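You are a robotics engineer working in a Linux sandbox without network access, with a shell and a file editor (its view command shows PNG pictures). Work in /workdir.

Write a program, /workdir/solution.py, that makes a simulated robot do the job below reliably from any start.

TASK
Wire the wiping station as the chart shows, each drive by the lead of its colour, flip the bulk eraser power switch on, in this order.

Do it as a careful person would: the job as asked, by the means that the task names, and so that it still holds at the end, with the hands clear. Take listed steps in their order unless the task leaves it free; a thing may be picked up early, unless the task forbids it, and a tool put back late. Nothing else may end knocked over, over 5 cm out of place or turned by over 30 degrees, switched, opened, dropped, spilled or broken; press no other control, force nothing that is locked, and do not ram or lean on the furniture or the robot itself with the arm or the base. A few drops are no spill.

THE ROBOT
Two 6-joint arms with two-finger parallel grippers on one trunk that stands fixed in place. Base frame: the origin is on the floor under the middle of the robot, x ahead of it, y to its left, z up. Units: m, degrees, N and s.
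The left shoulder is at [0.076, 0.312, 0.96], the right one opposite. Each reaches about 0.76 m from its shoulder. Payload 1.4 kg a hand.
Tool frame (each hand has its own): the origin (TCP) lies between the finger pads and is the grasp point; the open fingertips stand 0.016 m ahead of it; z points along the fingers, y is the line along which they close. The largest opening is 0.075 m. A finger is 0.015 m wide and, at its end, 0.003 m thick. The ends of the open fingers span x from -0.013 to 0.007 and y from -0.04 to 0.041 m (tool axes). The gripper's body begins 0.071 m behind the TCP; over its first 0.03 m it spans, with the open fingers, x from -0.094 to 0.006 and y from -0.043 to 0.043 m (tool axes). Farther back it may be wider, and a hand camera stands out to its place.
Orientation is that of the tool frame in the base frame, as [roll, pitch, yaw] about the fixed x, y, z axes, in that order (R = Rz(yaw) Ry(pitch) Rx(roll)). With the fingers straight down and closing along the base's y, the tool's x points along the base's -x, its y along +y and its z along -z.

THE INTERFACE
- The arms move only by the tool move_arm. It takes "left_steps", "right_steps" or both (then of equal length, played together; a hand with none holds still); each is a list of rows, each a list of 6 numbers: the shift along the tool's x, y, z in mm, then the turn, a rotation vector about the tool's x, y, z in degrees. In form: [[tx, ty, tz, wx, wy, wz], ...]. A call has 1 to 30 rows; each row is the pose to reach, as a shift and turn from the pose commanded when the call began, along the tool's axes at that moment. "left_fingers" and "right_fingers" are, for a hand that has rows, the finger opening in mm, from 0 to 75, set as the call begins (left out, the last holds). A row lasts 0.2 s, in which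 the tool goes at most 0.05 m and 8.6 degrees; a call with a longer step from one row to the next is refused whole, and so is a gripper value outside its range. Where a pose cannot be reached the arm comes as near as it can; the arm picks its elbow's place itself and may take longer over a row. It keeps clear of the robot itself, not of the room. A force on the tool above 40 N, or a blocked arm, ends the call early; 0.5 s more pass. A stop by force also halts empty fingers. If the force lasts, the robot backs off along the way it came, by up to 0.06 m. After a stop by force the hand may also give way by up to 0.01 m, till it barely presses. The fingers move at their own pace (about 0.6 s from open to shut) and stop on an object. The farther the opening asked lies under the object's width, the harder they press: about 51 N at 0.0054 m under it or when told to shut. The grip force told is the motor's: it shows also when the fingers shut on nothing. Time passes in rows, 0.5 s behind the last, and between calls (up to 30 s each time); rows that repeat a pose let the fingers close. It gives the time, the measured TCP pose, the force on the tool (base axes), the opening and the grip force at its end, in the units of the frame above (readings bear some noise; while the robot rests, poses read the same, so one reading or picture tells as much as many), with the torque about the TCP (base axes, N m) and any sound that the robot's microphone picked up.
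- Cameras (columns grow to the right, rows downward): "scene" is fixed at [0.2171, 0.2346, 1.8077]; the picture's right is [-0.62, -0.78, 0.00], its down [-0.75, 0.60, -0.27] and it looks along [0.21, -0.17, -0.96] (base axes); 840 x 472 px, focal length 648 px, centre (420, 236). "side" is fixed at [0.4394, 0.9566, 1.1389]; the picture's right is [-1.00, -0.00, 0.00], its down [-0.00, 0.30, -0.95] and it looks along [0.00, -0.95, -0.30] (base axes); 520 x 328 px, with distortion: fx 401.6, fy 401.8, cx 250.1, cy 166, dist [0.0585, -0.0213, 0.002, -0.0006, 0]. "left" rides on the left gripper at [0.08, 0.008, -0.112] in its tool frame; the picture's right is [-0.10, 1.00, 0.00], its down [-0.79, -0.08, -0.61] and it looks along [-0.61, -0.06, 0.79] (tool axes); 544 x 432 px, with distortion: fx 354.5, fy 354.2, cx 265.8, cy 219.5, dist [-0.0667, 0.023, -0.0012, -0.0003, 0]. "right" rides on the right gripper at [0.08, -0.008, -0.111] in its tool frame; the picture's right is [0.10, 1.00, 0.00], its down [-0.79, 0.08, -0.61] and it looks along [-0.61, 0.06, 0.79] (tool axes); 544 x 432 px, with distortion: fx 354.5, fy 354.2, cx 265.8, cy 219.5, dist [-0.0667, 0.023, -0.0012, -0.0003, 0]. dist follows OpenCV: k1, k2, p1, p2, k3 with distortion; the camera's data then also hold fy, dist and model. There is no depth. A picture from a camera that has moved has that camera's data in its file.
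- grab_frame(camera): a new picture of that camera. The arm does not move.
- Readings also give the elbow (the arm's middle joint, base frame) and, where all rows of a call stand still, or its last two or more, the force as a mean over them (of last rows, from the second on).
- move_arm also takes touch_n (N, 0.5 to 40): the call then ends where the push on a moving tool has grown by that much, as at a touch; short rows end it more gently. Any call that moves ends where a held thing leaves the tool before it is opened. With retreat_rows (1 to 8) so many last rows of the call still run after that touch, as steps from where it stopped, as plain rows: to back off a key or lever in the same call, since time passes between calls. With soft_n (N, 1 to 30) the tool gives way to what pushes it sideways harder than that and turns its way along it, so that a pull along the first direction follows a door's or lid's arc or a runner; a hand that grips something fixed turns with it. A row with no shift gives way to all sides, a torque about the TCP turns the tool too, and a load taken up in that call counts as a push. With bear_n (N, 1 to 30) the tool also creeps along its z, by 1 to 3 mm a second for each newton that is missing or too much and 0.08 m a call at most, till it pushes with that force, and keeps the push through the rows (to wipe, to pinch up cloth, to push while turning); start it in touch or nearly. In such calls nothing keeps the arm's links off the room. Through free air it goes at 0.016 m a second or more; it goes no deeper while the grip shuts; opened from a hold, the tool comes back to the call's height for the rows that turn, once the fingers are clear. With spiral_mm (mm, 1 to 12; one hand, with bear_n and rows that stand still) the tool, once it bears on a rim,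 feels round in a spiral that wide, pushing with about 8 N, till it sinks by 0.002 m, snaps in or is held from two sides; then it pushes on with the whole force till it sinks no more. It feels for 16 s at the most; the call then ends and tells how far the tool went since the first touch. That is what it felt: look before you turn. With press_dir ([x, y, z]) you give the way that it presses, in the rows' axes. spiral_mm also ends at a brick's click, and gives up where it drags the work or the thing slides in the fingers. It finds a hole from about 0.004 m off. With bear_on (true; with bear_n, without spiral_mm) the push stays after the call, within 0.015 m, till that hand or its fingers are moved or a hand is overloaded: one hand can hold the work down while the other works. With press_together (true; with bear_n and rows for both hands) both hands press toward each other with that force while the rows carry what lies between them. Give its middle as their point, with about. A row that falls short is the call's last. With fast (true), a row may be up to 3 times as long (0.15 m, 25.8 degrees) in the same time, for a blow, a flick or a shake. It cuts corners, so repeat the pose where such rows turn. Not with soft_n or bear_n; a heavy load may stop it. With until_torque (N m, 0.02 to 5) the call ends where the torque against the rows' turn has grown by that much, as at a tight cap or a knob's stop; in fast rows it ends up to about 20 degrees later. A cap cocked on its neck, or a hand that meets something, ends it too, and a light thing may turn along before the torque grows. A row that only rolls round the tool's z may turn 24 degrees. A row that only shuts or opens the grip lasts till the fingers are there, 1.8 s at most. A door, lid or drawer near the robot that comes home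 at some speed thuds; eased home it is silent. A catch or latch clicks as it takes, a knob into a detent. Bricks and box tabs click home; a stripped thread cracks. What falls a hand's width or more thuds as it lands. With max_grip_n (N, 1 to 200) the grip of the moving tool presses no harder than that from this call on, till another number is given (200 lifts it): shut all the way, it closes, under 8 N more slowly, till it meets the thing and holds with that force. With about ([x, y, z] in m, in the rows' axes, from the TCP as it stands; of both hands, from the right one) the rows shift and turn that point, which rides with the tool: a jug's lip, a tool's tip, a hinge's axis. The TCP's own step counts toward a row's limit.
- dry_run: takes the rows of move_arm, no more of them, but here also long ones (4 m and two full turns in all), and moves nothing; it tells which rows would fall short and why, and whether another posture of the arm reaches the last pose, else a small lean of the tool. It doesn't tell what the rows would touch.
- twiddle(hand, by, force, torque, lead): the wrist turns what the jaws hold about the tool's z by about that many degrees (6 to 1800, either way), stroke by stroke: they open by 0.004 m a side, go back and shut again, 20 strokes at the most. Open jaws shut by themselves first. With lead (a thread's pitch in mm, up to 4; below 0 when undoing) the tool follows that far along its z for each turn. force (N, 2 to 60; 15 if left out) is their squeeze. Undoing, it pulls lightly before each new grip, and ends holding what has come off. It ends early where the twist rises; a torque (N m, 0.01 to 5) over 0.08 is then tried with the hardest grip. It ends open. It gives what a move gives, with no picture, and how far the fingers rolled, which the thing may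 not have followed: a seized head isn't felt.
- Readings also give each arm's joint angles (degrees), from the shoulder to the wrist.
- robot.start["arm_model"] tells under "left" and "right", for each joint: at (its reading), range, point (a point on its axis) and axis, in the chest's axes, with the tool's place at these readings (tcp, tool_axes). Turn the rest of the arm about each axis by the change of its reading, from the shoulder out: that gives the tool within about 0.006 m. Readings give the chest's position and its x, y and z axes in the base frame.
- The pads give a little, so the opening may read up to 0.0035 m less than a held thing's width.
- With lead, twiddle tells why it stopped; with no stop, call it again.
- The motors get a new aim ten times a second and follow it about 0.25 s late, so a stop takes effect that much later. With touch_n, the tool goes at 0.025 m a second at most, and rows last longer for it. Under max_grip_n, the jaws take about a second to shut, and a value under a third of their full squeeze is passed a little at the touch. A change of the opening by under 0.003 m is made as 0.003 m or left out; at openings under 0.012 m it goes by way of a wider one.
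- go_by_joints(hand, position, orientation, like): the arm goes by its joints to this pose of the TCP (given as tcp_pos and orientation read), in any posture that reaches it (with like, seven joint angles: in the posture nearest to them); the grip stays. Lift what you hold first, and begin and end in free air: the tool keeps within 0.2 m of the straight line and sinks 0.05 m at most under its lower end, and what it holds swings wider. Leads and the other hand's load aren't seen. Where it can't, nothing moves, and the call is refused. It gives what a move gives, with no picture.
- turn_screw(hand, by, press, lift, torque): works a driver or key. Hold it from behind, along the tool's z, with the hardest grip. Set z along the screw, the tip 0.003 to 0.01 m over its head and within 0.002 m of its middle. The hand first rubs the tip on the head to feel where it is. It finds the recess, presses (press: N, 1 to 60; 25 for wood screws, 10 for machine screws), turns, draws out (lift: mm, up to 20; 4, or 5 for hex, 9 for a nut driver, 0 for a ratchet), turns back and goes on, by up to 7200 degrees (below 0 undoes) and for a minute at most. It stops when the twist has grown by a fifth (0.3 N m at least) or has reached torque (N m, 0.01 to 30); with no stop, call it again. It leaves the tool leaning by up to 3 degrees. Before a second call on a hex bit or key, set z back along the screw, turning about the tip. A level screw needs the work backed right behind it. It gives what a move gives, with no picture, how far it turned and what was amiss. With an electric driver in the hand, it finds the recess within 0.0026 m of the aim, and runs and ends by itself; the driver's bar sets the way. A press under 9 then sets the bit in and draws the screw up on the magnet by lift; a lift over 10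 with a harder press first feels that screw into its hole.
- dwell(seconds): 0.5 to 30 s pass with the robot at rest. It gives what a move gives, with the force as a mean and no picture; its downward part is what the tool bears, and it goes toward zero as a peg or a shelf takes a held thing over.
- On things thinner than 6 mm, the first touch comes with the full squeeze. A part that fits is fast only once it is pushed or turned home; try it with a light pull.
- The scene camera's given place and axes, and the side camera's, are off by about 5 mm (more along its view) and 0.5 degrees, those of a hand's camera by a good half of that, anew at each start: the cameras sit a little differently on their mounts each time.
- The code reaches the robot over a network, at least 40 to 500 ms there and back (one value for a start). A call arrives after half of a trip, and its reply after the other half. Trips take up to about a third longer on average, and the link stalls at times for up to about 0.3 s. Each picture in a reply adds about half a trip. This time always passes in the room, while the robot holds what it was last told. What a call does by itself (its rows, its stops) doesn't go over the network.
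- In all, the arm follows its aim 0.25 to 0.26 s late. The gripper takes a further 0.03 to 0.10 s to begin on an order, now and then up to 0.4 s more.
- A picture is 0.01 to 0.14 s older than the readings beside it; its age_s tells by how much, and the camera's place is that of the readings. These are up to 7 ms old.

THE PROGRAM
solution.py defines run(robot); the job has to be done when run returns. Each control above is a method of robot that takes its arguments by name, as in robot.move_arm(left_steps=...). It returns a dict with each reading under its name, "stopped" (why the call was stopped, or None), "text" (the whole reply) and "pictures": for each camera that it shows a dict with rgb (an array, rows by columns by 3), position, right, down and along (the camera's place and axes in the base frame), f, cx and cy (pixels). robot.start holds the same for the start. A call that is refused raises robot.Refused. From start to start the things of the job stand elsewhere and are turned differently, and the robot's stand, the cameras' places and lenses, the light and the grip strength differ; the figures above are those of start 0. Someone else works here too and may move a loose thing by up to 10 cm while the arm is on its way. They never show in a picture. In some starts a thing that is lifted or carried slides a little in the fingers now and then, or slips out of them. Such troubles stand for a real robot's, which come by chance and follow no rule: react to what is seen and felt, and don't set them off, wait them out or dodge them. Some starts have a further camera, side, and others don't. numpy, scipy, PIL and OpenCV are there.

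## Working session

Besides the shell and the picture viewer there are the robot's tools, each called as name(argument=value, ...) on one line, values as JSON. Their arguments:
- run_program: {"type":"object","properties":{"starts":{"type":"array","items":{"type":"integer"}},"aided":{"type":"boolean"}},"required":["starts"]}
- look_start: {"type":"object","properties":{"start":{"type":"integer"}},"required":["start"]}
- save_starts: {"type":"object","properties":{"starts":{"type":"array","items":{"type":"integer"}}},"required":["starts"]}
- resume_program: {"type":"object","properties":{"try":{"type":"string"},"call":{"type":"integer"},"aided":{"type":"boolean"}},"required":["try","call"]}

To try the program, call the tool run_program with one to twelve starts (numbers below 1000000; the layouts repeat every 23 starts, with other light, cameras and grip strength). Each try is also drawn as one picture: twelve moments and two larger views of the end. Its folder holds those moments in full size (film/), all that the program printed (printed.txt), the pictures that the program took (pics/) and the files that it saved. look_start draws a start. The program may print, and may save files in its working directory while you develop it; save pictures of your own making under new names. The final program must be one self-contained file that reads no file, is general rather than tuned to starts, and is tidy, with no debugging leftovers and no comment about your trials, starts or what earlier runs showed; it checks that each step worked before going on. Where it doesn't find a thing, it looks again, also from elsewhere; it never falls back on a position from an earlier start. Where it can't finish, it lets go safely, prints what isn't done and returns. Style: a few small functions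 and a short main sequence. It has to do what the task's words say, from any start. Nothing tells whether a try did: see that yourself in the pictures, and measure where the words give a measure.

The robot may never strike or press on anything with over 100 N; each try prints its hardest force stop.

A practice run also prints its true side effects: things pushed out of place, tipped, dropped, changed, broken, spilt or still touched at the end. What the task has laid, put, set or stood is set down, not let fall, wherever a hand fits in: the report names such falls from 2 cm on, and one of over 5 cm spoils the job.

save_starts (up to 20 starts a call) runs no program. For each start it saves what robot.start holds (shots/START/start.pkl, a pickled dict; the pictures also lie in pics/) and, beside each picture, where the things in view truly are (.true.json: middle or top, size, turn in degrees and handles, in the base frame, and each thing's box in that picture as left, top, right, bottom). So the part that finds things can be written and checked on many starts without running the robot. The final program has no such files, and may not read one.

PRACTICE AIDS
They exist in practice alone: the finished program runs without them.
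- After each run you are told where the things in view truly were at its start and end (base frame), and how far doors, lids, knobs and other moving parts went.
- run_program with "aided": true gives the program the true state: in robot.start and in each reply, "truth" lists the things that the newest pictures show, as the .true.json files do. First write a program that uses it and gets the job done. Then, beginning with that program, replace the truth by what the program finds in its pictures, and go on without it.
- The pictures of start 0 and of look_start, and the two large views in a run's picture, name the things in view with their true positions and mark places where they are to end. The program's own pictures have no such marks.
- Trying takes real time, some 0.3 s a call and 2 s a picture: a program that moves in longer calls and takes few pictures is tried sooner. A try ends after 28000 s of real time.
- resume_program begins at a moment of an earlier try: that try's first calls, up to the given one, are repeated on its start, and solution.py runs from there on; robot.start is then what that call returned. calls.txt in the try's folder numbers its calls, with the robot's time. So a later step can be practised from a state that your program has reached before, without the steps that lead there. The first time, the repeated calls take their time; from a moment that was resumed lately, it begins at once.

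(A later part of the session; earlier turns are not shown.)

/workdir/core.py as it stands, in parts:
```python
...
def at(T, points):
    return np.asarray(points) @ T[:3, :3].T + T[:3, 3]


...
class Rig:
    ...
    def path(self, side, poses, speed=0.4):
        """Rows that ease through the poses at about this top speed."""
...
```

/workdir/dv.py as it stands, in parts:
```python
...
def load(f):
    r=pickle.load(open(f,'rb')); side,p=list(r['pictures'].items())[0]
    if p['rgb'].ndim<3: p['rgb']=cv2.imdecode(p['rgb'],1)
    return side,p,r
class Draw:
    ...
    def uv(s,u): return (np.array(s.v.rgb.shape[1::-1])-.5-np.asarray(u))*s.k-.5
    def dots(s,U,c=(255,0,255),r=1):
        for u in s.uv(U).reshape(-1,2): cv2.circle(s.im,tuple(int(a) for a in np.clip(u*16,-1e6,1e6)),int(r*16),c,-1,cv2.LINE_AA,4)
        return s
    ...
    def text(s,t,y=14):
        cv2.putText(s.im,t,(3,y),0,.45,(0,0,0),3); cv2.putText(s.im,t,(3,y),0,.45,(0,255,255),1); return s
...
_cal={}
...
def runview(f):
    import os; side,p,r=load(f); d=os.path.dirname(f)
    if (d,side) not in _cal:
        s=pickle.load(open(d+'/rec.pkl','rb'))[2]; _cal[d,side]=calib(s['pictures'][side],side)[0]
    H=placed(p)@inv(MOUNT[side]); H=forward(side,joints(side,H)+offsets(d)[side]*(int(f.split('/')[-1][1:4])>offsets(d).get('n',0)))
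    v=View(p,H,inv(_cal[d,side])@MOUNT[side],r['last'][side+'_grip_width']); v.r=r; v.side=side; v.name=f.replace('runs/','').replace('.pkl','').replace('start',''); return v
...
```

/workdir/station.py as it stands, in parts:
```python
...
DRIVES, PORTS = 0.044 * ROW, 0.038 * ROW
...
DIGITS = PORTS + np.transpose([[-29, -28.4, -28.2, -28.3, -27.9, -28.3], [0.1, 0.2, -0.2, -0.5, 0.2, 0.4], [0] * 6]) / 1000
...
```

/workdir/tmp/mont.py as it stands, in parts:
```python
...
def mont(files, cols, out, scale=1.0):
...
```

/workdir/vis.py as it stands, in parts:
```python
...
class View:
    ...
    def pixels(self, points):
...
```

```bash
cd /workdir; cat leads.py plug.py chart.py
```

```text
from station import *
from collections import namedtuple
from scipy.spatial import cKDTree

MAT = np.array([76, 126, 156])
PAINTS = {"red": (200, 50, 52), "orange": (235, 130, 55), "yellow": (230, 205, 65), "green": (62, 140, 78),
          "blue": (60, 100, 190), "white": (225, 228, 228)}
FINGERTIP = np.array([0, 0, 0.016])
HAND = np.array([[x, s * y, z] for x, y, z in ((-94, 43, -71), (-60, 50, -60), (-25, 25, -10), (6, 20, 15), (100, 30, -110))
                 for s in (-1, 0, 1)]) / 1000


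def disc(size):
    return cv2.getStructuringElement(cv2.MORPH_ELLIPSE, (size, size))


def opened(mask, size):
    return cv2.morphologyEx(np.uint8(mask), cv2.MORPH_OPEN, disc(size), borderValue=0)


def table_map(view, middle, far):
    """Points of the table in steps of 1 mm, and the number of the lead colour at each (0: mat, -1: anything else)."""
    points = sheet((-far, -far), (far, far)) + middle
    pixels = view.pixels(points)
    rgb = sample(view.rgb, pixels) * (sample(view.free, pixels) > 0.99)[..., None]
    rgb *= MAT / np.median(np.r_[rgb[rgb[..., 2] > 1.25 * rgb[..., 0] + 5], [MAT]], 0)
    known = [(s * MAT, 0) for s in np.linspace(0.45, 1.25, 9)] + [(np.full(3, grey), -1) for grey in range(0, 160, 25)]
    known += [(s * (a * np.array(PAINTS[colour]) + (1 - a) * MAT), k + 1) for k, colour in enumerate(COLOURS)
              for a in (1.15, 1, 0.8, 0.6) for s in (0.7, 0.85, 1, 1.15)]
    weigh = np.float32([[0.2, 0.2, 0.2], [0.7, -0.7, 0], [0.4, 0.4, -0.8]]).T
    shades = np.float32([shade for shade, _ in known]) @ weigh
    labels = np.array([label for _, label in known])[(rgb @ weigh @ shades.T - (shades ** 2).sum(1) / 2).argmax(2)]
    bare, mat = np.argwhere(opened(labels == 0, 15)), np.zeros(labels.shape, np.uint8)
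    if len(bare):
        cv2.fillConvexPoly(mat, cv2.convexHull(np.int32(bare[:, ::-1])), 1)
    table_map.dbg = rgb  #D
    return points, np.where(mat > cv2.dilate(opened(labels != 0, 35), disc(9)), labels, -1)


def cable_spots(labels, colour):
    """Places on a cable: the pixel, the heading away from the nearer plug, the way to that plug and the room beside it."""
    mask, taken = opened(labels == COLOURS.index(colour) + 1, 2), np.argwhere(opened(labels != 0, 2))
    wide, reached, way = cv2.dilate(mask, disc(5)), cv2.dilate(opened(mask, 11), disc(17)), np.full(mask.shape, 0.02)
    for _ in range(70):
        way += 0.002 * (1 - reached)
        reached |= cv2.dilate(reached, disc(5)) & wide
    own = np.argwhere(mask)
    for pixel in own[way[mask > 0] > 0.035][::16]:
        piece = own[norm(own - pixel, axis=1) < 12]
        offsets = piece - piece.mean(0)
        sizes, axes = np.linalg.eigh(offsets.T @ offsets / len(piece))
        if sizes[0] > 4 or sizes[1] < 30:
            continue
        along = axes[:, 1] * (1 if offsets @ axes[:, 1] @ way[tuple(piece.T)] > 0 else -1)
        aside, ahead = abs((taken - piece.mean(0)) @ axes).T
        room = aside[(ahead < 16) & (aside > 4.5 + ahead / 4)].min(initial=40)
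        yield tuple(np.int32(piece.mean(0).round())), np.degrees(np.arctan2(*along[::-1])), way[tuple(pixel)], room / 1000


def breaks(labels, colour):
    """How often a lead is cut by what lies on it."""
    mask = opened(labels == COLOURS.index(colour) + 1, 2)
    pieces = cv2.connectedComponents(mask | cv2.dilate(opened(labels < 0, 15), disc(9)))[1]
    return (np.bincount(pieces[mask > 0], minlength=1) > 170).sum() - 1


def clearance(T, rack, hub):
    """How far the hand stays from the rack, the hub and the chart behind them."""
    hand = at(T, HAND)
    gaps = [max(0.63, T[0, 3] + 0.05) + 0.3 * (hand[:, 2] - TABLE) - hand[:, 0]]
    for pose, low, high in zip((rack, hub), ([-37, -134, -105], [-50, -149, -30]), ([52, 134, 0], [26, 116, 25])):
        inside = at(inv(pose), hand) * 1000
        gaps.append(norm(inside - inside.clip(low, high), axis=1) / 1000)
    return np.min(gaps)


Pinch = namedtuple("Pinch", "colour pose way room lead")


def plan_pinch(side, view, middle, colours, rack, hub):
    """The best pinch: just behind a plug that lies on the camera's side, or else anywhere (its way is None)."""
    points, labels = table_map(view, middle, 0.25)
    plans = []
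    for colour in colours:
        covered = 5 * breaks(labels, colour)
        for pixel, heading, way, room in cable_spots(labels, colour):
            cost = covered + 500 * max(0.02 - room, 0) + 5 * points[pixel][0]
            for off, lean, flip in product(range(-40, 41, 10), range(0, 41, 10), (0, 180)):
                good = 0.05 < way < 0.105 and not flip
                plans.append((cost + (off / 30) ** 2 + lean / 60 + (20 * abs(way - 0.08) if good else 8),
                              colour, pixel, heading + off + flip, lean, way if good else None, room))
    for cost, colour, pixel, heading, lean, way, room in sorted(plans, key=lambda plan: plan[0])[:6000]:
        T = tool(points[pixel] - [0, 0, 0.003], heading, lean) @ frame([-0.004 if lean else 0, 0, -0.016])
        if clearance(T, rack, hub) > 0.012 and all(slack(side, up(T, dz)) > 8 for dz in (0, -0.03, 0.07)):
            plan_pinch.dbg = cost, heading, lean, labels, points  #D
            return Pinch(colour, T, way, room, points[labels == COLOURS.index(colour) + 1])


def aim_pinch(view, plan):
    """The planned pose put right over the cable; None if the lead does not lie there any more."""
    spot = at(plan.pose, FINGERTIP)
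    points, labels = table_map(view, spot + [0, 0, 0.003], 0.14)
    cable = points[opened(labels == COLOURS.index(plan.colour) + 1, 2) > 0]
    if len(cable) < 100 or np.percentile(cKDTree(plan.lead[:, :2]).query(cable[:, :2])[0], 80) > 0.025:
        return None
    nearest = cable[norm(cable - spot, axis=1).argmin()]
    shift = (cable[norm(cable - nearest, axis=1) < 0.007].mean(0) - spot) * [1, 1, 0]
    return frame(shift) @ plan.pose if norm(shift) < 0.025 else None
from station import *
from copy import copy


def cone(low, low_radius, high, high_radius):
    return np.array([rot(0, 0, a) @ [r, 0, z] for z, r in ((low, low_radius), (high, high_radius)) for a in range(0, 360, 30)]) / 1000


BODY, METAL = block([-4.9, -8.5, -12.6], [4.9, 8.5, 11.9], 1.6), block([-2.7, -6, -21.5], [2.7, 6, -10.6], 0.5)
RELIEF, CABLE = cone(11.9, 3.76, 21.5, 2.6), cone(21.5, 1.9, 38, 1.9)
TIP, EDGE = np.array([0, 0, -0.0215]), np.array([-0.002, 0, -0.0215])


def plug_parts(colour):
    return [(BODY, colour), (METAL, "metal"), (RELIEF, colour), (CABLE, colour)]


def strokes(image, noise):
    """Edges as vectors at twice their angle, so that either contrast counts alike, and their strength."""
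    gx, gy = (cv2.Sobel(np.atleast_3d(image), cv2.CV_32F, *d).reshape(image.shape[:2] + (-1,)) / 8 for d in ((1, 0), (0, 1)))
    xx, xy, yy = (gx * gx).sum(2), (gx * gy).sum(2), (gy * gy).sum(2)
    strength = np.sqrt(xx + yy) + 1e-6
    scale = 1 / strength / (np.sqrt(cv2.GaussianBlur(xx + yy, (0, 0), 2.5)) + noise)
    return np.dstack([(xx - yy) * scale, 2 * xy * scale, (xx + yy) * scale])


def plug_stencil(view, pose):
    """Weights for strokes and colour round a plug at this pose, and the pixel of their corner."""
    rings = [view.pixels(at(pose, part)) for part in (METAL, BODY, RELIEF, CABLE)]
    corner = np.concatenate(rings).min(0).astype(int) - 8
    shape = np.zeros((np.concatenate(rings).max(0).astype(int) + 8 - corner)[::-1], np.uint8)
    for ring, shade in zip(rings, (100, 200, 200, 200)):
        cv2.fillConvexPoly(shape, cv2.convexHull(np.int32((ring - corner) * 8)), shade, cv2.LINE_AA, 3)
    edges, paint = strokes(np.float32(shape), 3), np.float32(shape > 150)
    core, halo = cv2.erode(paint, np.ones((7, 7))), cv2.dilate(paint, np.ones((13, 13))) * (shape == 0)
    share = lambda a: a / (a.sum() + 1e-6)
    return np.dstack([edges[..., :2] / edges[..., 2].sum(), -0.3 * share(core), share(paint) - share(halo)]), corner


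def plug_maps(view, colour):
    paint = likeness(view.rgb, colour) * (0.15 if colour == "white" else 0.6)
    maps = cv2.GaussianBlur(np.dstack([strokes(view.rgb, 3), paint]) * view.free[..., None], (0, 0), 0.8)
    return cv2.copyMakeBorder(maps, *[600] * 4, cv2.BORDER_CONSTANT)


def match_plug(view, maps, pose, px):
    """How well a plug of this pose shows within px pixels of its place, and the pose shifted there."""
    stencil, (u, v) = plug_stencil(view, pose)
    window = maps[600 + v - px:600 + v + px + len(stencil), 600 + u - px:600 + u + px + stencil.shape[1]]
    _, score, _, place = cv2.minMaxLoc(cv2.matchTemplate(window, np.float32(stencil), cv2.TM_CCORR))
    depth = at(inv(view.eye), pose[:3, 3])[2]
    return score, frame(view.eye[:3, :2] @ np.subtract(place, px) * depth / view.lens["f"]) @ pose


def find_plug(view, colour, guess, far, tilt):
    """The pose of a hanging plug within about far (m) and tilt (degrees) of the guess, and how well it fits."""
    maps, eye = plug_maps(view, colour), view.eye[:3, 3]
    ray = guess[:3, 3] - eye
    px, sizes = int(min(far / norm(ray) * view.lens["f"], 200)), int(far / norm(ray) / 0.08)
    heading = np.degrees(np.arctan2(ray[1], ray[0]))
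    roll = np.degrees(np.arctan2(*(rot(0, 0, -heading) @ guess[:3, 2])[1:] * [-1, 1]))
    tries = product(1.08 ** np.arange(-sizes, sizes + 1), roll + np.arange(-tilt, tilt + 1, 7), (0, 45, 90, 135))
    poses = [frame(eye + scale * ray, rot(0, 0, heading) @ rot(a, 0, 0) @ rot(0, 0, b)) for scale, a, b in tries]
    found = sorted((match_plug(view, maps, pose, px) for pose in poses), key=lambda match: -match[0])
    fits = [fit([view], plug_parts(colour), pose, [0.008] * 3 + [5, 5, 20], (6, 3, 2)) + (score,) for score, pose in found[:3]]
    pose, quality, score = max(fits, key=lambda f: f[1] + f[2])
    find_plug.dbg = quality, score  #D
    return pose, quality + score


def cross_plug(views, poses, colour):
    """The pose of a plug that was found in two views, and how far their rays miss each other."""
    eyes = [view.eye[:3, 3] for view in views]
    rays = [(pose[:3, 3] - eye) / norm(pose[:3, 3] - eye) for pose, eye in zip(poses, eyes)]
    across = [np.eye(3) - np.outer(ray, ray) for ray in rays]
    middle = np.linalg.solve(sum(across), sum(A @ eye for A, eye in zip(across, eyes)))
    axis = np.cross(*[np.cross(ray, pose[:3, 2]) for ray, pose in zip(rays, poses)])
    upright = frame(middle, Rotation.align_vectors([axis * np.sign(axis[2])], [[0, 0, 1]])[0].as_matrix())
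    misses, views = [A @ (middle - eye) for A, eye in zip(across, eyes)], [copy(view) for view in views]
    for view, miss in zip(views, misses):
        view.eye = frame(miss) @ view.eye
    maps, turned = [plug_maps(view, colour) for view in views], [moved(upright, [0] * 5 + [yaw]) for yaw in range(0, 180, 12)]
    scores = [sum(match_plug(view, m, pose, 2)[0] for view, m in zip(views, maps)) / 2 for pose in turned]
    fits = [fit(views, plug_parts(colour), turned[k], [0.002] * 3 + [3, 3, 10], (4, 2, 2)) + (scores[k],) for k in np.argsort(scores)[-3:]]
    cross_plug.dbg = fits, scores  #D
    return max(fits, key=lambda f: f[1] + f[2])[0], norm(misses[0] - misses[1])
from station import *


def chart_icons(rgb, colour):
    """The middles of the patches of this colour that have an icon's shape and lie on white paper."""
    count, numbers, sizes, middles = cv2.connectedComponentsWithStats(np.uint8(likeness(rgb, colour) > 0.5))
    paper = likeness(rgb, "white")
    for number in np.flatnonzero((sizes[:, 4] > 200) & (sizes[:, 4] < 2000) & (sizes[:, 2] > 1.5 * sizes[:, 3])):
        grown = [cv2.dilate(np.uint8(numbers == number), np.ones((k, k))) for k in (5, 9)]
        if paper[grown[1] > grown[0]].mean() > 0.7:
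            yield (*middles[number], COLOURS.index(colour))


def read_chart(view):
    """The colours of ports 1 to 6, or None. White has a gap in the column, or the end that is not under the title."""
    board = sheet((-0.45, -0.4), (0, 0.55), 0.0015)[..., [2, 1, 0]] * [1, 1, -1] + [0.8, 0, 0.68]
    rgb = sample(view.rgb, view.pixels(board))
    rgb = 200 * rgb / (cv2.morphologyEx(cv2.blur(rgb, (3, 3)), cv2.MORPH_CLOSE, np.ones((15, 75))) + 5)
    read_chart.dbg = rgb, None  #D
    for icons in product(*[chart_icons(rgb, colour) for colour in HUES]):
        icons = np.array(sorted(icons, key=lambda icon: icon[1]))
        steps = np.diff(icons[:, :2], axis=0)
        step = np.median(steps, 0)
        wide = steps[:, 1] > 1.5 * step[1]
        if wide.sum() > 1 or norm(steps / (1 + wide[:, None]) - step, axis=1).max() > 0.45 * step[1]:
            continue
        letters = lambda place: abs(np.diff(cv2.getRectSubPix(rgb.max(2), (int(2 * step[1]), int(step[1])), tuple(place)))).mean(1).max()
        titled = letters(icons[0, :2] - step) > 0.55 * letters(icons[0, :2] - [2.5 * step[1], 0])
        read_chart.dbg = rgb, np.array([letters(icons[0, :2] - step), letters(icons[-1, :2] + 1.15 * step)]) / letters(icons[0, :2] - [2.5 * step[1], 0])  #D
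        order = [COLOURS[int(k)] for k in icons[:, 2]]
        order.insert(wide.argmax() + 1 if wide.any() else 5 * titled, "white")
        return order
```

```bash
cd /workdir; cat dv.py; cat tmp/h2.py; cat tmp/i7.py; cat tmp/ins.sh; ls runs; ls runs/024_start9 | head -100
```

```text
import pickle,sys,glob,json,time
sys.path.insert(0,'/workdir/tmp')
from vis import *
from mont import mont
np.set_printoptions(precision=4,suppress=True,linewidth=170)
MOUNT={'left':frame([.08,.008,-.1115],rot(-28.4137,-31.3697,91.7637)),'right':frame([.08,-.008,-.1115],rot(-30.543,-27.7075,81.0959))}
def startview(n,side):
    s=pickle.load(open(f'/workdir/shots/{n}/start.pkl','rb')); p=s['pictures'][side]; return View(p,placed(p)@inv(MOUNT[side]),MOUNT[side])
def load(f):
    r=pickle.load(open(f,'rb')); side,p=list(r['pictures'].items())[0]
    if p['rgb'].ndim<3: p['rgb']=cv2.imdecode(p['rgb'],1)
    return side,p,r
class Draw:
    def __init__(s,v,k=2,gamma=1): s.v=v; s.k=k; s.im=cv2.resize(((np.clip(v.rgb,0,255)[::-1,::-1,::-1]/255)**gamma*255).astype('u1'),None,fx=k,fy=k,interpolation=cv2.INTER_CUBIC)
    def uv(s,u): return (np.array(s.v.rgb.shape[1::-1])-.5-np.asarray(u))*s.k-.5
    def dots(s,U,c=(255,0,255),r=1):
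        for u in s.uv(U).reshape(-1,2): cv2.circle(s.im,tuple(int(a) for a in np.clip(u*16,-1e6,1e6)),int(r*16),c,-1,cv2.LINE_AA,4)
        return s
    def line(s,U,c=(255,0,255),closed=False): cv2.polylines(s.im,[np.int32(s.uv(U)*16)],closed,c,1,cv2.LINE_AA,4); return s
    def crop(s,u,w,h):
        c=s.uv(u); s.im=cv2.getRectSubPix(s.im,(w,h),(float(int(c[0]))+.5,float(int(c[1]))+.5)); return s
    def text(s,t,y=14):
        cv2.putText(s.im,t,(3,y),0,.45,(0,0,0),3); cv2.putText(s.im,t,(3,y),0,.45,(0,255,255),1); return s
def drawfit(d,parts,pose,c=(255,0,255)):
    ends,n,w,col=outline(d.v,parts,pose)
    for e in ends: d.dots(d.v.pixels(at(pose,e.mean(0))),c,1.2)
    return d
def bundle(views,poses,partsf,P,Psig,spread,reaches=(8,6,4,3,3,2,2),groups=None,verbose=False):
    """joint fit of shape params P (parts=partsf(P,i)) and per-group pose changes"""
    P0=np.array(P,float); P=P0.copy(); Psig=np.array(Psig,float); spread=np.array(spread,float); groups=groups or list(range(len(views))); G=max(groups)+1
    X=np.zeros((G,6)); k=len(P)
    for reach in reaches:
        H=np.diag(np.r_[1/Psig**2,np.tile(1/spread**2,G)]); g=H@np.r_[P0-P,-X.ravel()]; rs=[]
        for i,v in enumerate(views):
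            x=X[groups[i]]; T=moved(poses[i],x); parts=partsf(P,i); ends,n,w,col=outline(v,parts,T)
            if len(ends)<3: continue
            tab=evidence(v,T,ends,n,col,reach/40); s=np.arange(-40,41)*reach/40
            j=(tab*np.exp(-.5*(s/reach*1.5)**2)).argmax(1); d=s[j]; w=w*tab[np.arange(len(j)),j]**2*(abs(j-40)<38)/(1+(d/(reach/3))**2)*2
            V=np.concatenate([p[0] for p in parts]); m=ends.mean(1)
            # barycentric of mids on vertex pairs
            W=np.zeros((len(m),len(V))); o=0; best=np.full(len(m),9.)
            for c,_ in parts:
                for a in range(len(c)):
                    e=c-c[a]; L=(e**2).sum(1)+1e-15; t=((m-c[a])@e.T/L).clip(0,1); dist=norm(c[a]+t[...,None]*e-m[:,None],axis=2); b=dist.argmin(1); db=dist.min(1)
                    for q in np.where(db<best)[0]: best[q]=db[q]; W[q]=0; W[q,o+a]+=1-t[q,b[q]]; W[q,o+b[q]]+=t[q,b[q]]
                o+=len(c)
            f=lambda P,x:(v.pixels(at(moved(poses[i],x),W@np.concatenate([p[0] for p in partsf(P,i)])))*n).sum(1)
            f0=f(P,x); J=np.zeros((len(m),k+6*G))
            for a in range(k): J[:,a]=(f(P+np.eye(k)[a]*1e-5,x)-f0)/1e-5
            for a in range(6): J[:,k+6*groups[i]+a]=(f(P,x+np.eye(6)[a]*1e-5)-f0)/1e-5
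            H+=J.T@(J*w[:,None]); g+=J.T@(w*d); rs+=list(d)
        dx=np.linalg.solve(H,g); P+=dx[:k]; X+=dx[k:].reshape(G,6)
        if verbose: print(reach,len(rs),np.median(np.abs(rs)).round(2),(P*1000).round(2))
    return P,X,[moved(T,X[g]) for T,g in zip(poses,groups)]
def calib(pic,side,w=.075):
    v=View(pic,placed(pic)@inv(MOUNT[side]),MOUNT[side]); v.free[330:]=0
    T,q=fit([v],fingers(w),v.hand,[.003,.003,.004,.3,.3,.3],(25,8,3)); return inv(v.hand)@T,q
_cal={}
def offsets(d):
    if d not in _cal:
        f=glob.glob(d+'/c*_cal.pkl'); C=pickle.load(open('/workdir/tmp/CAL.pkl','rb'))
        _cal[d]=dict(pickle.load(open(f[0],'rb'))[0]['offset'],n=int(f[0][-11:-8])) if f else C[d][0] if d in C else {s:np.zeros(6) for s in SIDES}
    return _cal[d]
def runview(f):
    import os; side,p,r=load(f); d=os.path.dirname(f)
    if (d,side) not in _cal:
        s=pickle.load(open(d+'/rec.pkl','rb'))[2]; _cal[d,side]=calib(s['pictures'][side],side)[0]
    H=placed(p)@inv(MOUNT[side]); H=forward(side,joints(side,H)+offsets(d)[side]*(int(f.split('/')[-1][1:4])>offsets(d).get('n',0)))
    v=View(p,H,inv(_cal[d,side])@MOUNT[side],r['last'][side+'_grip_width']); v.r=r; v.side=side; v.name=f.replace('runs/','').replace('.pkl','').replace('start',''); return v
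def merged(fa):
    import re
    n=int(re.search(r'p(\d+)_',fa).group(1)); fb=glob.glob(fa.replace(f'p{n:03d}',f'p{n+2:03d}').replace('A.pkl','B.pkl'))[0]
    shut,view=runview(fa),runview(fb)
    both,fill=shut.free*view.free>0,shut.free>view.free
    view.rgb[fill],view.free[fill]=shut.rgb[fill]*view.rgb[both].mean(0)/shut.rgb[both].mean(0),1
    return view
def recs(d):
    F=open(d+'/rec.pkl','rb')
    while 1:
        try: yield pickle.load(F)
        except EOFError: return
def posed(r,k): return frame(r[k+'_tcp_pos'],Rotation.from_euler('xyz',r[k+'_orientation'],degrees=True).as_matrix())
def commands(d):
    """call number -> (side -> list of commanded poses), reply"""
    aim={}; out={}
    for n,(name,k,r) in enumerate(recs(d)):
        rows={}
        if name=='go_by_joints': aim[k['hand']]=frame(k['position'],Rotation.from_euler('xyz',k['orientation'],degrees=True).as_matrix())
        for s in SIDES:
            if s+'_steps' in k:
                rows[s]=[aim[s]@frame(np.array(x[:3])/1000,rot(x[3:])) for x in k[s+'_steps']]; aim[s]=rows[s][-1]
        out[n]=rows,r
    return out
import sys; sys.path.insert(0,'/workdir')
from dv import *
from station import *
ims=[]
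for n,k in ((9,140),(9,183),(7,234),(2,183),(8,213),(15,239)):
    d=f'runs/024_start{n}'; st=pickle.load(open(glob.glob(d+'/c*_cal.pkl')[0],'rb'))[1][0]
    f=[f for f in sorted(glob.glob(d+'/p*land.pkl')) if int(f.split('/p')[1][:3])>=k][0]; v=runview(f)
    rack,q=fit([v],rack_parts(st['drives']),st['rack'],[.005]*3+[1.5]*3,(30,15,8,3)); H=rack@st['hub']
    D=Draw(v,2); drawfit(D,rack_parts(st['drives']),rack); D.dots(v.pixels(at(H,DIGITS)),(0,255,0),2).dots(v.pixels(at(H,PORTS)),(0,255,255),2)
    D.im=D.im[200:720,100:1000].copy(); D.text(f"{v.name} q{q:.2f} {turn_of(rack).round(1)}"); ims.append(D.im)
mont(ims,2,'tmp/a.png',1)
import re,sys,glob,numpy as np
for d in sys.argv[1:]:
    cur=None; out=[]
    for l in open(d+'/log.txt'):
        if l.startswith('  #'): continue
        m=re.match(r'\s+(\w+) (drive|hub) (\d+)_(\w)(\w+) q ([\d.]+).*miss \[(.*?)\] \[(.*?)\] ?(\w*) ?(?:TRUE \[(.*?)\] y(\S+) t(\d+))?',l)
        if m:
            if (m[1],m[2])!=cur: cur=(m[1],m[2]); out.append([f"{d[-2:].strip('t')} {m[1][:3]} {m[2][0]} {m[4]}{m[3]} q{m[6]}"])
            x=[float(a) for a in m[7].split()]
            if m[5]=='gauge': continue
            t=f"/{float(m[10].split(',')[2])*1000-(866 if m[2]=='drive' else 790):.0f}" if m[10] else ''
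            out[-1].append(f"{m[5][0].upper()}({x[0]:.0f},{x[1]:.1f},{x[2]:.1f}{t})"+('!' if 'snap' in l else ''))
        elif l.startswith('   held'): out[-1].append(f"h{float(l.split()[1]):.1f}")
        elif 'shift' in l and 'level' in l: out[-1].append("s"+l.split('[')[1].split()[0])
    for o in out: print(' '.join(o)[:330])
#!/bin/bash
# ins.sh rundir from to
awk -v a=$2 -v b=$3 '/^  #[0-9]/{n=substr($1,2)+0; next} n>=a && n<=b' $1/log.txt | sed -E 's/TRUE/T/; s/ +/ /g; s/\[ /[/g; s/ \]/]/g' | cut -c1-${4:-170}
017_start0
017_start1
017_start10
017_start11
017_start2
017_start3
017_start4
017_start5
017_start6
017_start7
017_start8
017_start9
019_start0
019_start1
019_start2
019_start3
019_start4
019_start5
019_start6
019_start7
020_start0
020_start1
020_start2
020_start3
020_start4
020_start5
020_start6
020_start7
021_start0
021_start1
021_start2
021_start3
021_start4
021_start5
021_start6
021_start7
022_start0
022_start1
022_start10
022_start11
022_start12
022_start13
022_start14
022_start15
022_start2
022_start7
022_start8
022_start9
023_start0
023_start1
023_start10
023_start13
023_start2
023_start7
023_start8
023_start9
024_start0
024_start1
024_start13
024_start15
024_start2
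024_start7
024_start8
024_start9
c025_cal.pkl
c057_both.pkl
c086_done.pkl
c118_both.pkl
c247_done.pkl
calls.txt
film
film.png
log.txt
p005_lfindA.pkl
p007_lfindB.pkl
p009_lsights.pkl
p011_lsights.pkl
p013_lsurveyA.pkl
p015_lsurveyB.pkl
p018_rfindA.pkl
p020_rfindB.pkl
p022_rsights.pkl
p024_rsights.pkl
p027_rpick_leadA.pkl
p029_rpick_leadB.pkl
p031_rpinch.pkl
p040_lspot.pkl
p042_lspot.pkl
p044_lspot.pkl
p047_lcatch.pkl
p052_rspot.pkl
p054_rspot.pkl
p057_rcatch.pkl
p060_rgauge.pkl
p062_rgauge.pkl
p064_rland.pkl
p066_rdraw_back.pkl
p068_rseat.pkl
p073_lgauge.pkl
p075_lgauge.pkl
p077_lland.pkl
p079_ldraw_back.pkl
p081_lseat.pkl
p083_lseat.pkl
p086_srun.pkl
p088_rpick_leadA.pkl
p090_rpick_leadB.pkl
p092_rpinch.pkl
p101_lspot.pkl
p103_lspot.pkl
p105_lspot.pkl
p108_lcatch.pkl
p113_rspot.pkl
p115_rspot.pkl
p118_rcatch.pkl
p121_lgauge.pkl
p123_lgauge.pkl
p125_lland.pkl
p127_ldraw_back.pkl
p129_lseat.pkl
p131_lseat.pkl
p136_rgauge.pkl
p138_rgauge.pkl
p140_rland.pkl
p142_rdraw_back.pkl
p144_rseat.pkl
p146_rseat.pkl
p151_rseat.pkl
p154_rseat.pkl
p159_rgauge.pkl
p161_rgauge.pkl
p163_rland.pkl
p165_rdraw_back.pkl
p167_rland.pkl
p169_rland.pkl
p171_rland.pkl
p173_rdraw_back.pkl
p175_rland.pkl
p177_rdraw_back.pkl
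p179_rgauge.pkl
p181_rgauge.pkl
p183_rland.pkl
p185_rdraw_back.pkl
p187_rland.pkl
p189_rland.pkl
p191_rland.pkl
p193_rland.pkl
p195_rdraw_back.pkl
p199_lunplug.pkl
p201_lunplug.pkl
p212_rspot.pkl
p214_rspot.pkl
p217_rspot.pkl
p220_rspot.pkl
p223_rspot.pkl
p225_rspot.pkl
p228_rspot.pkl
p230_rspot.pkl
p233_rspot.pkl
p236_rspot.pkl
p239_rspot.pkl
p241_rspot.pkl
p247_srun.pkl
p249_rpick_leadA.pkl
```

```bash
cd /workdir; python3 tmp/i7.py runs/024_start* | head -150; cat tmp/fake.py
```

```text
0 yel d l060 q1.01 h-1.1 L(4,2.2,0.6/0) s3.4 L(4,1.9,0.0/0) L(4,1.7,0.0/0) L(6,-0.9,-0.1/0) D(-0,-0.1,-3.8/-4) S(-1,-0.2,-8.4/-9)!
0 yel h r079 q0.97 h-4.5 L(5,-1.9,-0.3/0) s-1.6 L(3,-0.5,-0.0/0) D(-1,-0.1,-3.5/-4) S(-2,-0.0,-9.1/-9)!
0 gre d l139 q0.98 h-3.5 L(3,1.8,0.2/0) s0.7 L(4,1.2,-0.0/0) D(-1,0.2,-4.2/-5) S(-1,0.0,-8.7/-9)!
0 gre h r154 q0.90 h-2.9 L(4,-1.1,0.1/0) s0.8 D(-3,-0.2,-4.0/-3) S(-4,-0.4,-9.2/-9)!
0 red d l200 q0.99 h-1.7 L(2,1.1,0.2/0) s1.2 D(-1,0.1,-4.4/-5) S(-0,-0.0,-8.6/-9)!
0 red h r213 q0.79 h-7.1 L(4,-0.1,-0.2/0) s-0.9 D(-1,-0.2,-4.8/-5) S(0,-0.4,-9.0/-9)!
1 whi d l075 q0.96 h-1.7 L(3,0.3,0.5/0) s2.3 D(-1,0.0,-3.8/-4) S(-1,0.0,-8.8/-9)!
1 whi h r088 q0.94 h-2.5 L(-1,-0.1,-2.0/-2) s0. L(-1,-0.3,-1.5/-3) L(-1,-0.3,-1.8/-3) S(-3,0.3,-8.5/-9)!
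1 blu d l137 q1.09 h-4.3 L(4,0.5,0.3/0) s1.3 D(-0,0.1,-4.9/-5) S(-0,0.1,-8.8/-9)!
1 blu h r150 q0.95 h1.1 L(3,-1.0,0.2/0) s1.4 D(-4,-0.2,-5.0/-4) S(-4,0.4,-8.0/-9)!
1 ora d l206 q0.85 h-4.1 L(3,0.3,0.4) s1.5 D(-2,-0.0,-4.7) S(-3,0.0,-8.8)!
1 ora h r219 q0.75 h-2.7 L(4,0.1,0.3) s1.5 D(-4,-0.4,-3.6) S(-5,-0.7,-8.8)!
1 yel d l278 q0.94 h-0.5 L(-2,4.9,0.4/0) s2.
13 whi d l067 q0.96 h-2.7 L(5,-1.2,0.6/0) s2.6 L(8,-0.1,-0.0/0) D(-3,0.1,-3.9/-4) S(-3,0.3,-9.0/-9)!
13 whi h r082 q0.91 h0.9 L(5,0.4,-0.1/0) s-0.6 D(0,0.4,-4.3/-4) S(-0,0.6,-9.0/-9)!
13 blu d l150 q1.02 h-2.7 L(5,1.5,1.0/0) s2.9 L(5,0.4,0.0/0) D(-2,0.7,0.0/0) L(4,0.6,-0.1/-1) D(-2,0.8,-0.1/0) L(3,-1.3,-0.2/0) L(5,1.1,-0.2/0) D(-0,1.2,-0.2/0) h-2.5 L(9,0.8,0.9/0) s2.7 D(-1,1.6,-0.0/0) L(8,2.0,-0.0/0) L(8,0.7,-0.0/0) D(-4,0.2,-3.6/-4) S(-4,0.3,-9.1/-9)!
13 blu h r189 q0.86 h-1.7 L(3,-0.3,0.6/0) s3.2 D(-3,0.1,-2.6/-3) S(-3,0.2,-2.7/-3) S(-3,0.0,-2.8/-3) S(-4,0.6,-9.8/-9)!
13 ora d r258 q0.83 h-0.5 L(4,-0.4,0.6) s3.9 D(-4,-0.2,-3.7) S(-4,-0.0,-8.7)!
13 ora h l271 q0.70 h-3.7 L(5,1.1,0.4) s1.5 D(-2,0.4,-2.7) S(0,0.8,-9.0)!
15 ora d l198 q0.88 h-1.5 L(4,-0.6,0.9) s2.6 D(-3,-1.1,-0.1) L(3,0.3,0.0) D(-0,0.2,-0.1) L(4,0.8,0.0) D(4,0.7,-0.1) L(5,0.3,-0.0) D(-1,-0.1,-0.0) L(4,-0.2,-0.1) D(1,-0.4,-0.1) h-1.5 L(9,0.1,0.8) s2.5 D(-5,-0.1,-4.4) S(-5,-0.0,-8.9)!
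15 ora h r235 q0.76 h-1.5 L(5,1.2,0.5) s3. L(6,-2.3,-0.1) L(5,-0.7,-0.1) D(-4,-0.6,-4.0) S(-5,-0.9,-8.9)!
2 gre d l061 q1.02 h1.5 L(2,0.3,-1.7/-2) s0. D(2,-0.1,-2.4/-4) S(2,-0.0,-7.6/-9)!
2 gre h r074 q0.75 h-0.3 L(4,0.3,-0.0/0) s-0.1 D(-3,-0.1,-4.8/-4) S(-3,-0.0,-8.9/-9)!
2 whi d l162 q0.83 h-1.1 L(4,2.3,0.2/0) s1.3 L(5,2.0,-0.0/0) L(4,0.4,0.0/0) D(2,0.1,-2.4/-3) S(1,0.0,-8.9/-9)!
2 whi h r179 q0.78 h0.1 L(-0,-0.7,-2.0/-3) s0. L(0,-0.6,-1.1/-3) D(0,-0.6,-1.2/-3) L(0,-0.6,-1.2/-3) D(0,-0.6,-1.3/-3) L(0,-0.4,-1.3/-3) D(0,-0.5,-1.3/-3) L(1,-0.4,-1.3/-3) D(0,-0.5,-1.4/-3) h0.1 L(20,-4.7,-17.3/-18) s0. S(22,-5.9,-16.9/-19) S(22,-4.9,-17.3/-19)
2 whi d l220 q0.88 U(-87,32.6,41.2/-9) U(-84,30.7,36.5/-9)
7 ora d l062 q0.94 h-3.9 L(3,2.2,0.3) s1.3 L(4,0.1,0.0) D(-2,-0.0,-7.4) S(-2,0.1,-8.7)!
7 ora h r077 q0.98 h0.7 L(4,-0.8,-1.6) s0. D(4,-0.6,-1.1) L(4,-0.6,-0.7) D(4,-0.5,-1.7) S(4,-0.3,-6.7) S(3,-0.3,-8.6)!
7 blu d l131 q1.11 h-3.9 L(3,2.2,0.4/0) s1.5 L(5,0.5,-0.0/0) D(-1,0.3,-3.8/-4) S(-1,0.2,-8.9/-9)!
7 blu h r146 q0.82 h1.9 L(4,-1.4,-1.3/-1) s-3.8 L(5,0.9,0.7/0) D(0,0.4,-1.7/-3) L(1,0.9,-0.5/-2) D(0,-0.1,-1.7/-3) L(1,0.5,-0.5/-2) D(-1,0.1,-1.8/-3) S(0,0.3,-4.3/-5) S(-1,-0.3,-4.6/-6) S(-1,2.5,-7.4/-8)!
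7 whi d l215 q0.92 h-5.1 L(3,2.1,0.3/0) s1.2 L(4,1.3,0.1/0) L(5,0.8,0.0/0) D(-1,-0.1,-4.3/-5) S(-1,0.2,-8.8/-9)!
7 whi h r232 q0.87 h1.1 L(5,-1.0,-0.9/-1) s-3.4 D(-0,-0.6,-1.9/-3) S(-2,-0.0,-6.6/-7) S(-14,-0.3,-8.4/-9)!
8 yel d l069 q1.00 h0.1 L(4,1.3,0.3/0) s2. L(6,1.2,-0.0/0) D(-3,0.1,-4.5/-5) S(-3,0.1,-8.5/-9)!
8 yel h r084 q1.04 h0.9 L(11,-2.8,-0.7/0) s-3.9 L(3,-0.0,-3.0/-3) S(1,-0.4,-8.9/-9)!
8 gre d r133 q0.99 h-1.9 L(2,0.1,-1.8/-2) s0. D(2,-0.0,-3.0/-4) S(2,-0.2,-7.8/-9)!
8 gre h l146 q0.91 h-1.3 L(4,2.0,0.0/0) s0.1 L(5,-0.2,0.0/0) D(-3,-0.5,-2.6/-3) S(-2,0.6,-8.9/-9)!
8 red d l192 q0.95 h-0.1 L(3,2.0,-0.0/0) s-0.2 L(5,1.1,-0.1/0) D(-3,0.4,-3.9/-4) S(-3,0.2,-7.1/-8) S(-3,0.2,-8.9/-9)!
8 red h r209 q0.82 h-1.7 L(3,-0.8,-0.9/0) s-3.1 L(4,0.2,-1.3/-2) D(4,0.1,-2.0/-2) S(4,-0.1,-4.3/-5) S(3,-0.1,-8.4/-9)!
9 ora d r060 q0.92 h0.7 L(3,0.2,-2.7) s0. D(2,-0.1,-3.7) S(3,-0.1,-8.2)!
9 ora h l073 q1.04 h-5.9 L(5,0.5,0.2) s0.6 D(-3,0.1,-2.4) S(-3,-0.0,-4.8) S(-3,0.1,-8.8)!
9 blu d l121 q1.11 h-4.1 L(3,1.1,0.5/0) s2.4 D(-1,0.2,-2.7/-3) S(-1,0.1,-4.8/-5) S(-1,0.2,-8.9/-9)!
9 blu h r136 q0.79 h3.5 L(4,-0.1,-0.1/0) s-0.8 D(-0,-1.5,-3.7/-3) S(-0,-1.8,-6.2/-7) S(0,-1.7,-7.4/-7) S(1,-1.2,-8.2/-8) S(-0,-1.3,-9.3/-8) h2.7 L(9,1.7,-1.0/0) s-3.7 D(-4,1.0,-0.3/0) L(7,-2.2,-0.2/0) L(10,2.7,0.1/0) L(8,1.2,-0.0/0) D(-4,0.3,-0.4/0) L(7,1.8,-0.2/0) D(-5,-0.1,0.1/0) h2.9 L(8,-0.2,-1.0/0) s-3.8 D(-5,-1.6,-0.1/0) L
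9 blu d l199 q1.00 U(-38,11.3,17.2/-9) U(-22,8.7,6.2/-9)
"""kinematic dry run of solution.py with canned pictures and stubbed close-up vision: fake.py src slip_rate seed"""
import sys,os,pickle,glob,traceback; sys.path.insert(0,'/workdir'); os.environ['FAKE']='1'
import solution as M
from solution import *
SRC=sys.argv[1] if len(sys.argv)>1 else '4'; RATE=float(sys.argv[2]) if len(sys.argv)>2 else 0; dice=np.random.default_rng(int(sys.argv[3]) if len(sys.argv)>3 else 1)
class Fake:
    class Refused(Exception): pass
    def __init__(s):
        s.start=pickle.load(open(f'/workdir/runs/019_start{SRC}/rec.pkl','rb'))[2]; s.t=0; s.w={k:.075 for k in SIDES}; s.heard=None; s.k=0; s.calls=s.pics=0
        s.T={k:frame(s.start[k+'_tcp_pos'],Rotation.from_euler('xyz',s.start[k+'_orientation'],degrees=True).as_matrix()) for k in SIDES}
        s.mount={k:inv(s.T[k])@M.placed(s.start['pictures'][k]) for k in SIDES}
    def read(s):
        r=dict(t=round(s.t,1),stopped=None,text='',heard=s.heard); s.heard=None; s.calls+=1
        for k in SIDES:
            T=s.T[k].copy(); T[2,3]+=max(.74-at(T,[0,0,.016])[2],0)
            r.update({k+'_tcp_pos':T[:3,3].round(4).tolist(),k+'_orientation':Rotation.from_matrix(T[:3,:3]).as_euler('xyz',degrees=True).tolist(),k+'_grip_width':s.w[k],k+'_ft_force':[0,0,0]})
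        return r
    def go_by_joints(s,**k): s.t+=.7; return s.read()
    def dwell(s,seconds): s.t+=seconds; return s.read()
    def move_arm(s,fast=True,**kw):
        where=' < '.join(f.name+':'+str(f.lineno) for f in traceback.extract_stack()[::-1] if f.name not in('move_arm','call','play','move','grip','together','<module>'))[:70]
        for k in SIDES:
            if k+'_steps' in kw:
                rows=np.array(kw[k+'_steps']); assert 1<=len(rows)<=30 and np.isfinite(rows).all(),where
                P=[s.T[k]]+[s.T[k]@frame(r[:3]/1000,rot(r[3:])) for r in rows]
                big=max(norm(turn_of(inv(a)@b)) for a,b in zip(P,P[1:]))
                assert all(norm(a[:3,3]-b[:3,3])<.15 for a,b in zip(P,P[1:])) and big<25.8,where
                if big>22: print('BIG TURN',k,round(big,1),where)
                m=min(slack(k,T) for T in P)
                if m<5: print('LOW SLACK',k,round(m,1),where)
                s.T[k]=P[-1]
                if 'seat' in where and dice.random()>8*RATE: s.heard='snap'
            if k+'_fingers' in kw: s.w[k]=kw[k+'_fingers']/1000 or (.002 if s.T[k][2,3]<.77 and 'pinch' in where else .016 if where.startswith(('catch','unplug','grip_higher')) and dice.random()>8*RATE else 0)
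            if s.w[k] in(.016,.002) and dice.random()<RATE: s.w[k]=0
        s.t+=.6+.2*len(rows); return s.read()
    def grab_frame(s,camera):
        s.pics+=1; s.t+=.3
        if camera=='scene': return dict(pictures={})
        f=[f.name for f in traceback.extract_stack()]; tag='survey' if 'survey' in f or 'switch_on' in f else 'over'
        if tag=='survey' and s.T[camera][2,3]>1.03: tag='chart'
        d=SRC if tag!='over' else {'left':'4','right':'5'}[camera]
        g=sorted(glob.glob(f'/workdir/runs/019_start{d}/p*_{camera[0]}{tag}{"A" if s.w[camera]<.03 else "B"}.pkl')) or glob.glob(f'/workdir/runs/019_start4/p*_{camera[0]}{tag}B.pkl')
        p=dict(pickle.load(open(g[0],'rb'))['pictures'][camera])
        if not('look_past_fingers' in f):
            C=s.T[camera]@s.mount[camera]; p.update(position=C[:3,3],right=C[:3,0],down=C[:3,1],along=C[:3,2])
        return dict(pictures={camera:p})
def find_plug(view,colour,guess,far,tilt):
    if far>.03 and np.allclose(guess[:3,:3],np.eye(3)): return frame(guess[:3,3]+dice.normal(0,.01,3),rot(dice.normal(0,12,3)*[1,1,0])@rot(0,0,dice.uniform(0,180))),2*(dice.random()>10*RATE)
    return guess.copy(),2
find_plug.dbg=(1,1); M.find_plug=find_plug; M.cross_plug=lambda v,p,c:(p[-1].copy(),0.001); M.find_held=lambda v:M.HELD@frame([0,0,.001]); M.aim_pinch=lambda v,p:p.pose
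_fit=M.fit; LAST=[]
def fit(views,parts,pose,spread,reaches=(12,5,3)):
    if reaches[0]==60: LAST.append(pose); return pose,1
    return _fit(views,parts,pose,spread,reaches)
M.fit=fit; M.calibrate=lambda s:({k:np.zeros(6) for k in SIDES},LAST[-1],1)
M.Station.refit=lambda *a:None; M.Station.dbg=0
M.Plugging.miss=lambda p:np.array([.004,0,-.0045 if getattr(p,'dragged',0) else 0]); _db=M.Plugging.draw_back
def db(p,b): _db(p,b); p.dragged=1
M.Plugging.draw_back=db
if os.path.exists('/workdir/tmp/fake_extra.py'): exec(open('/workdir/tmp/fake_extra.py').read())
os.makedirs('/tmp/fake_start'+SRC,exist_ok=True); os.chdir('/tmp/fake_start'+SRC)
f=Fake(); M.run(f); print('t',f.t,'calls',f.calls,'pics',f.pics)
os.system('rm -rf /tmp/fake_start'+SRC)
```

```bash
cd /workdir; cat > tmp/h3.py <<'E'
import sys; sys.path.insert(0,'/workdir')
from dv import *
from station import *
ims=[]
for n,k in ((9,136),(9,138),(9,140),(9,183),(7,234),(15,239),(13,275),(0,217)):
    d=f'runs/024_start{n}'; st=pickle.load(open(glob.glob(d+'/c*_cal.pkl')[0],'rb'))[1][0]
    f=[f for f in sorted(glob.glob(d+'/p*.pkl')) if int(f.split('/p')[1][:3])>=k][0]; v=runview(f)
    D=Draw(v,2); H=st['rack']@st['hub']
    D.dots(v.pixels(at(H,DIGITS)),(0,255,0),2).dots(v.pixels(at(H,PORTS)),(0,255,255),2)
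    c=int(D.uv(v.pixels(at(H,DIGITS[2])))[1])
    D.im=D.im[c-150:c+90].copy(); D.text(f"{v.name}"); ims.append(D.im)
mont(ims,2,'tmp/a.png',.9)
E
python3 tmp/h3.py
```

```text
(no output)
```

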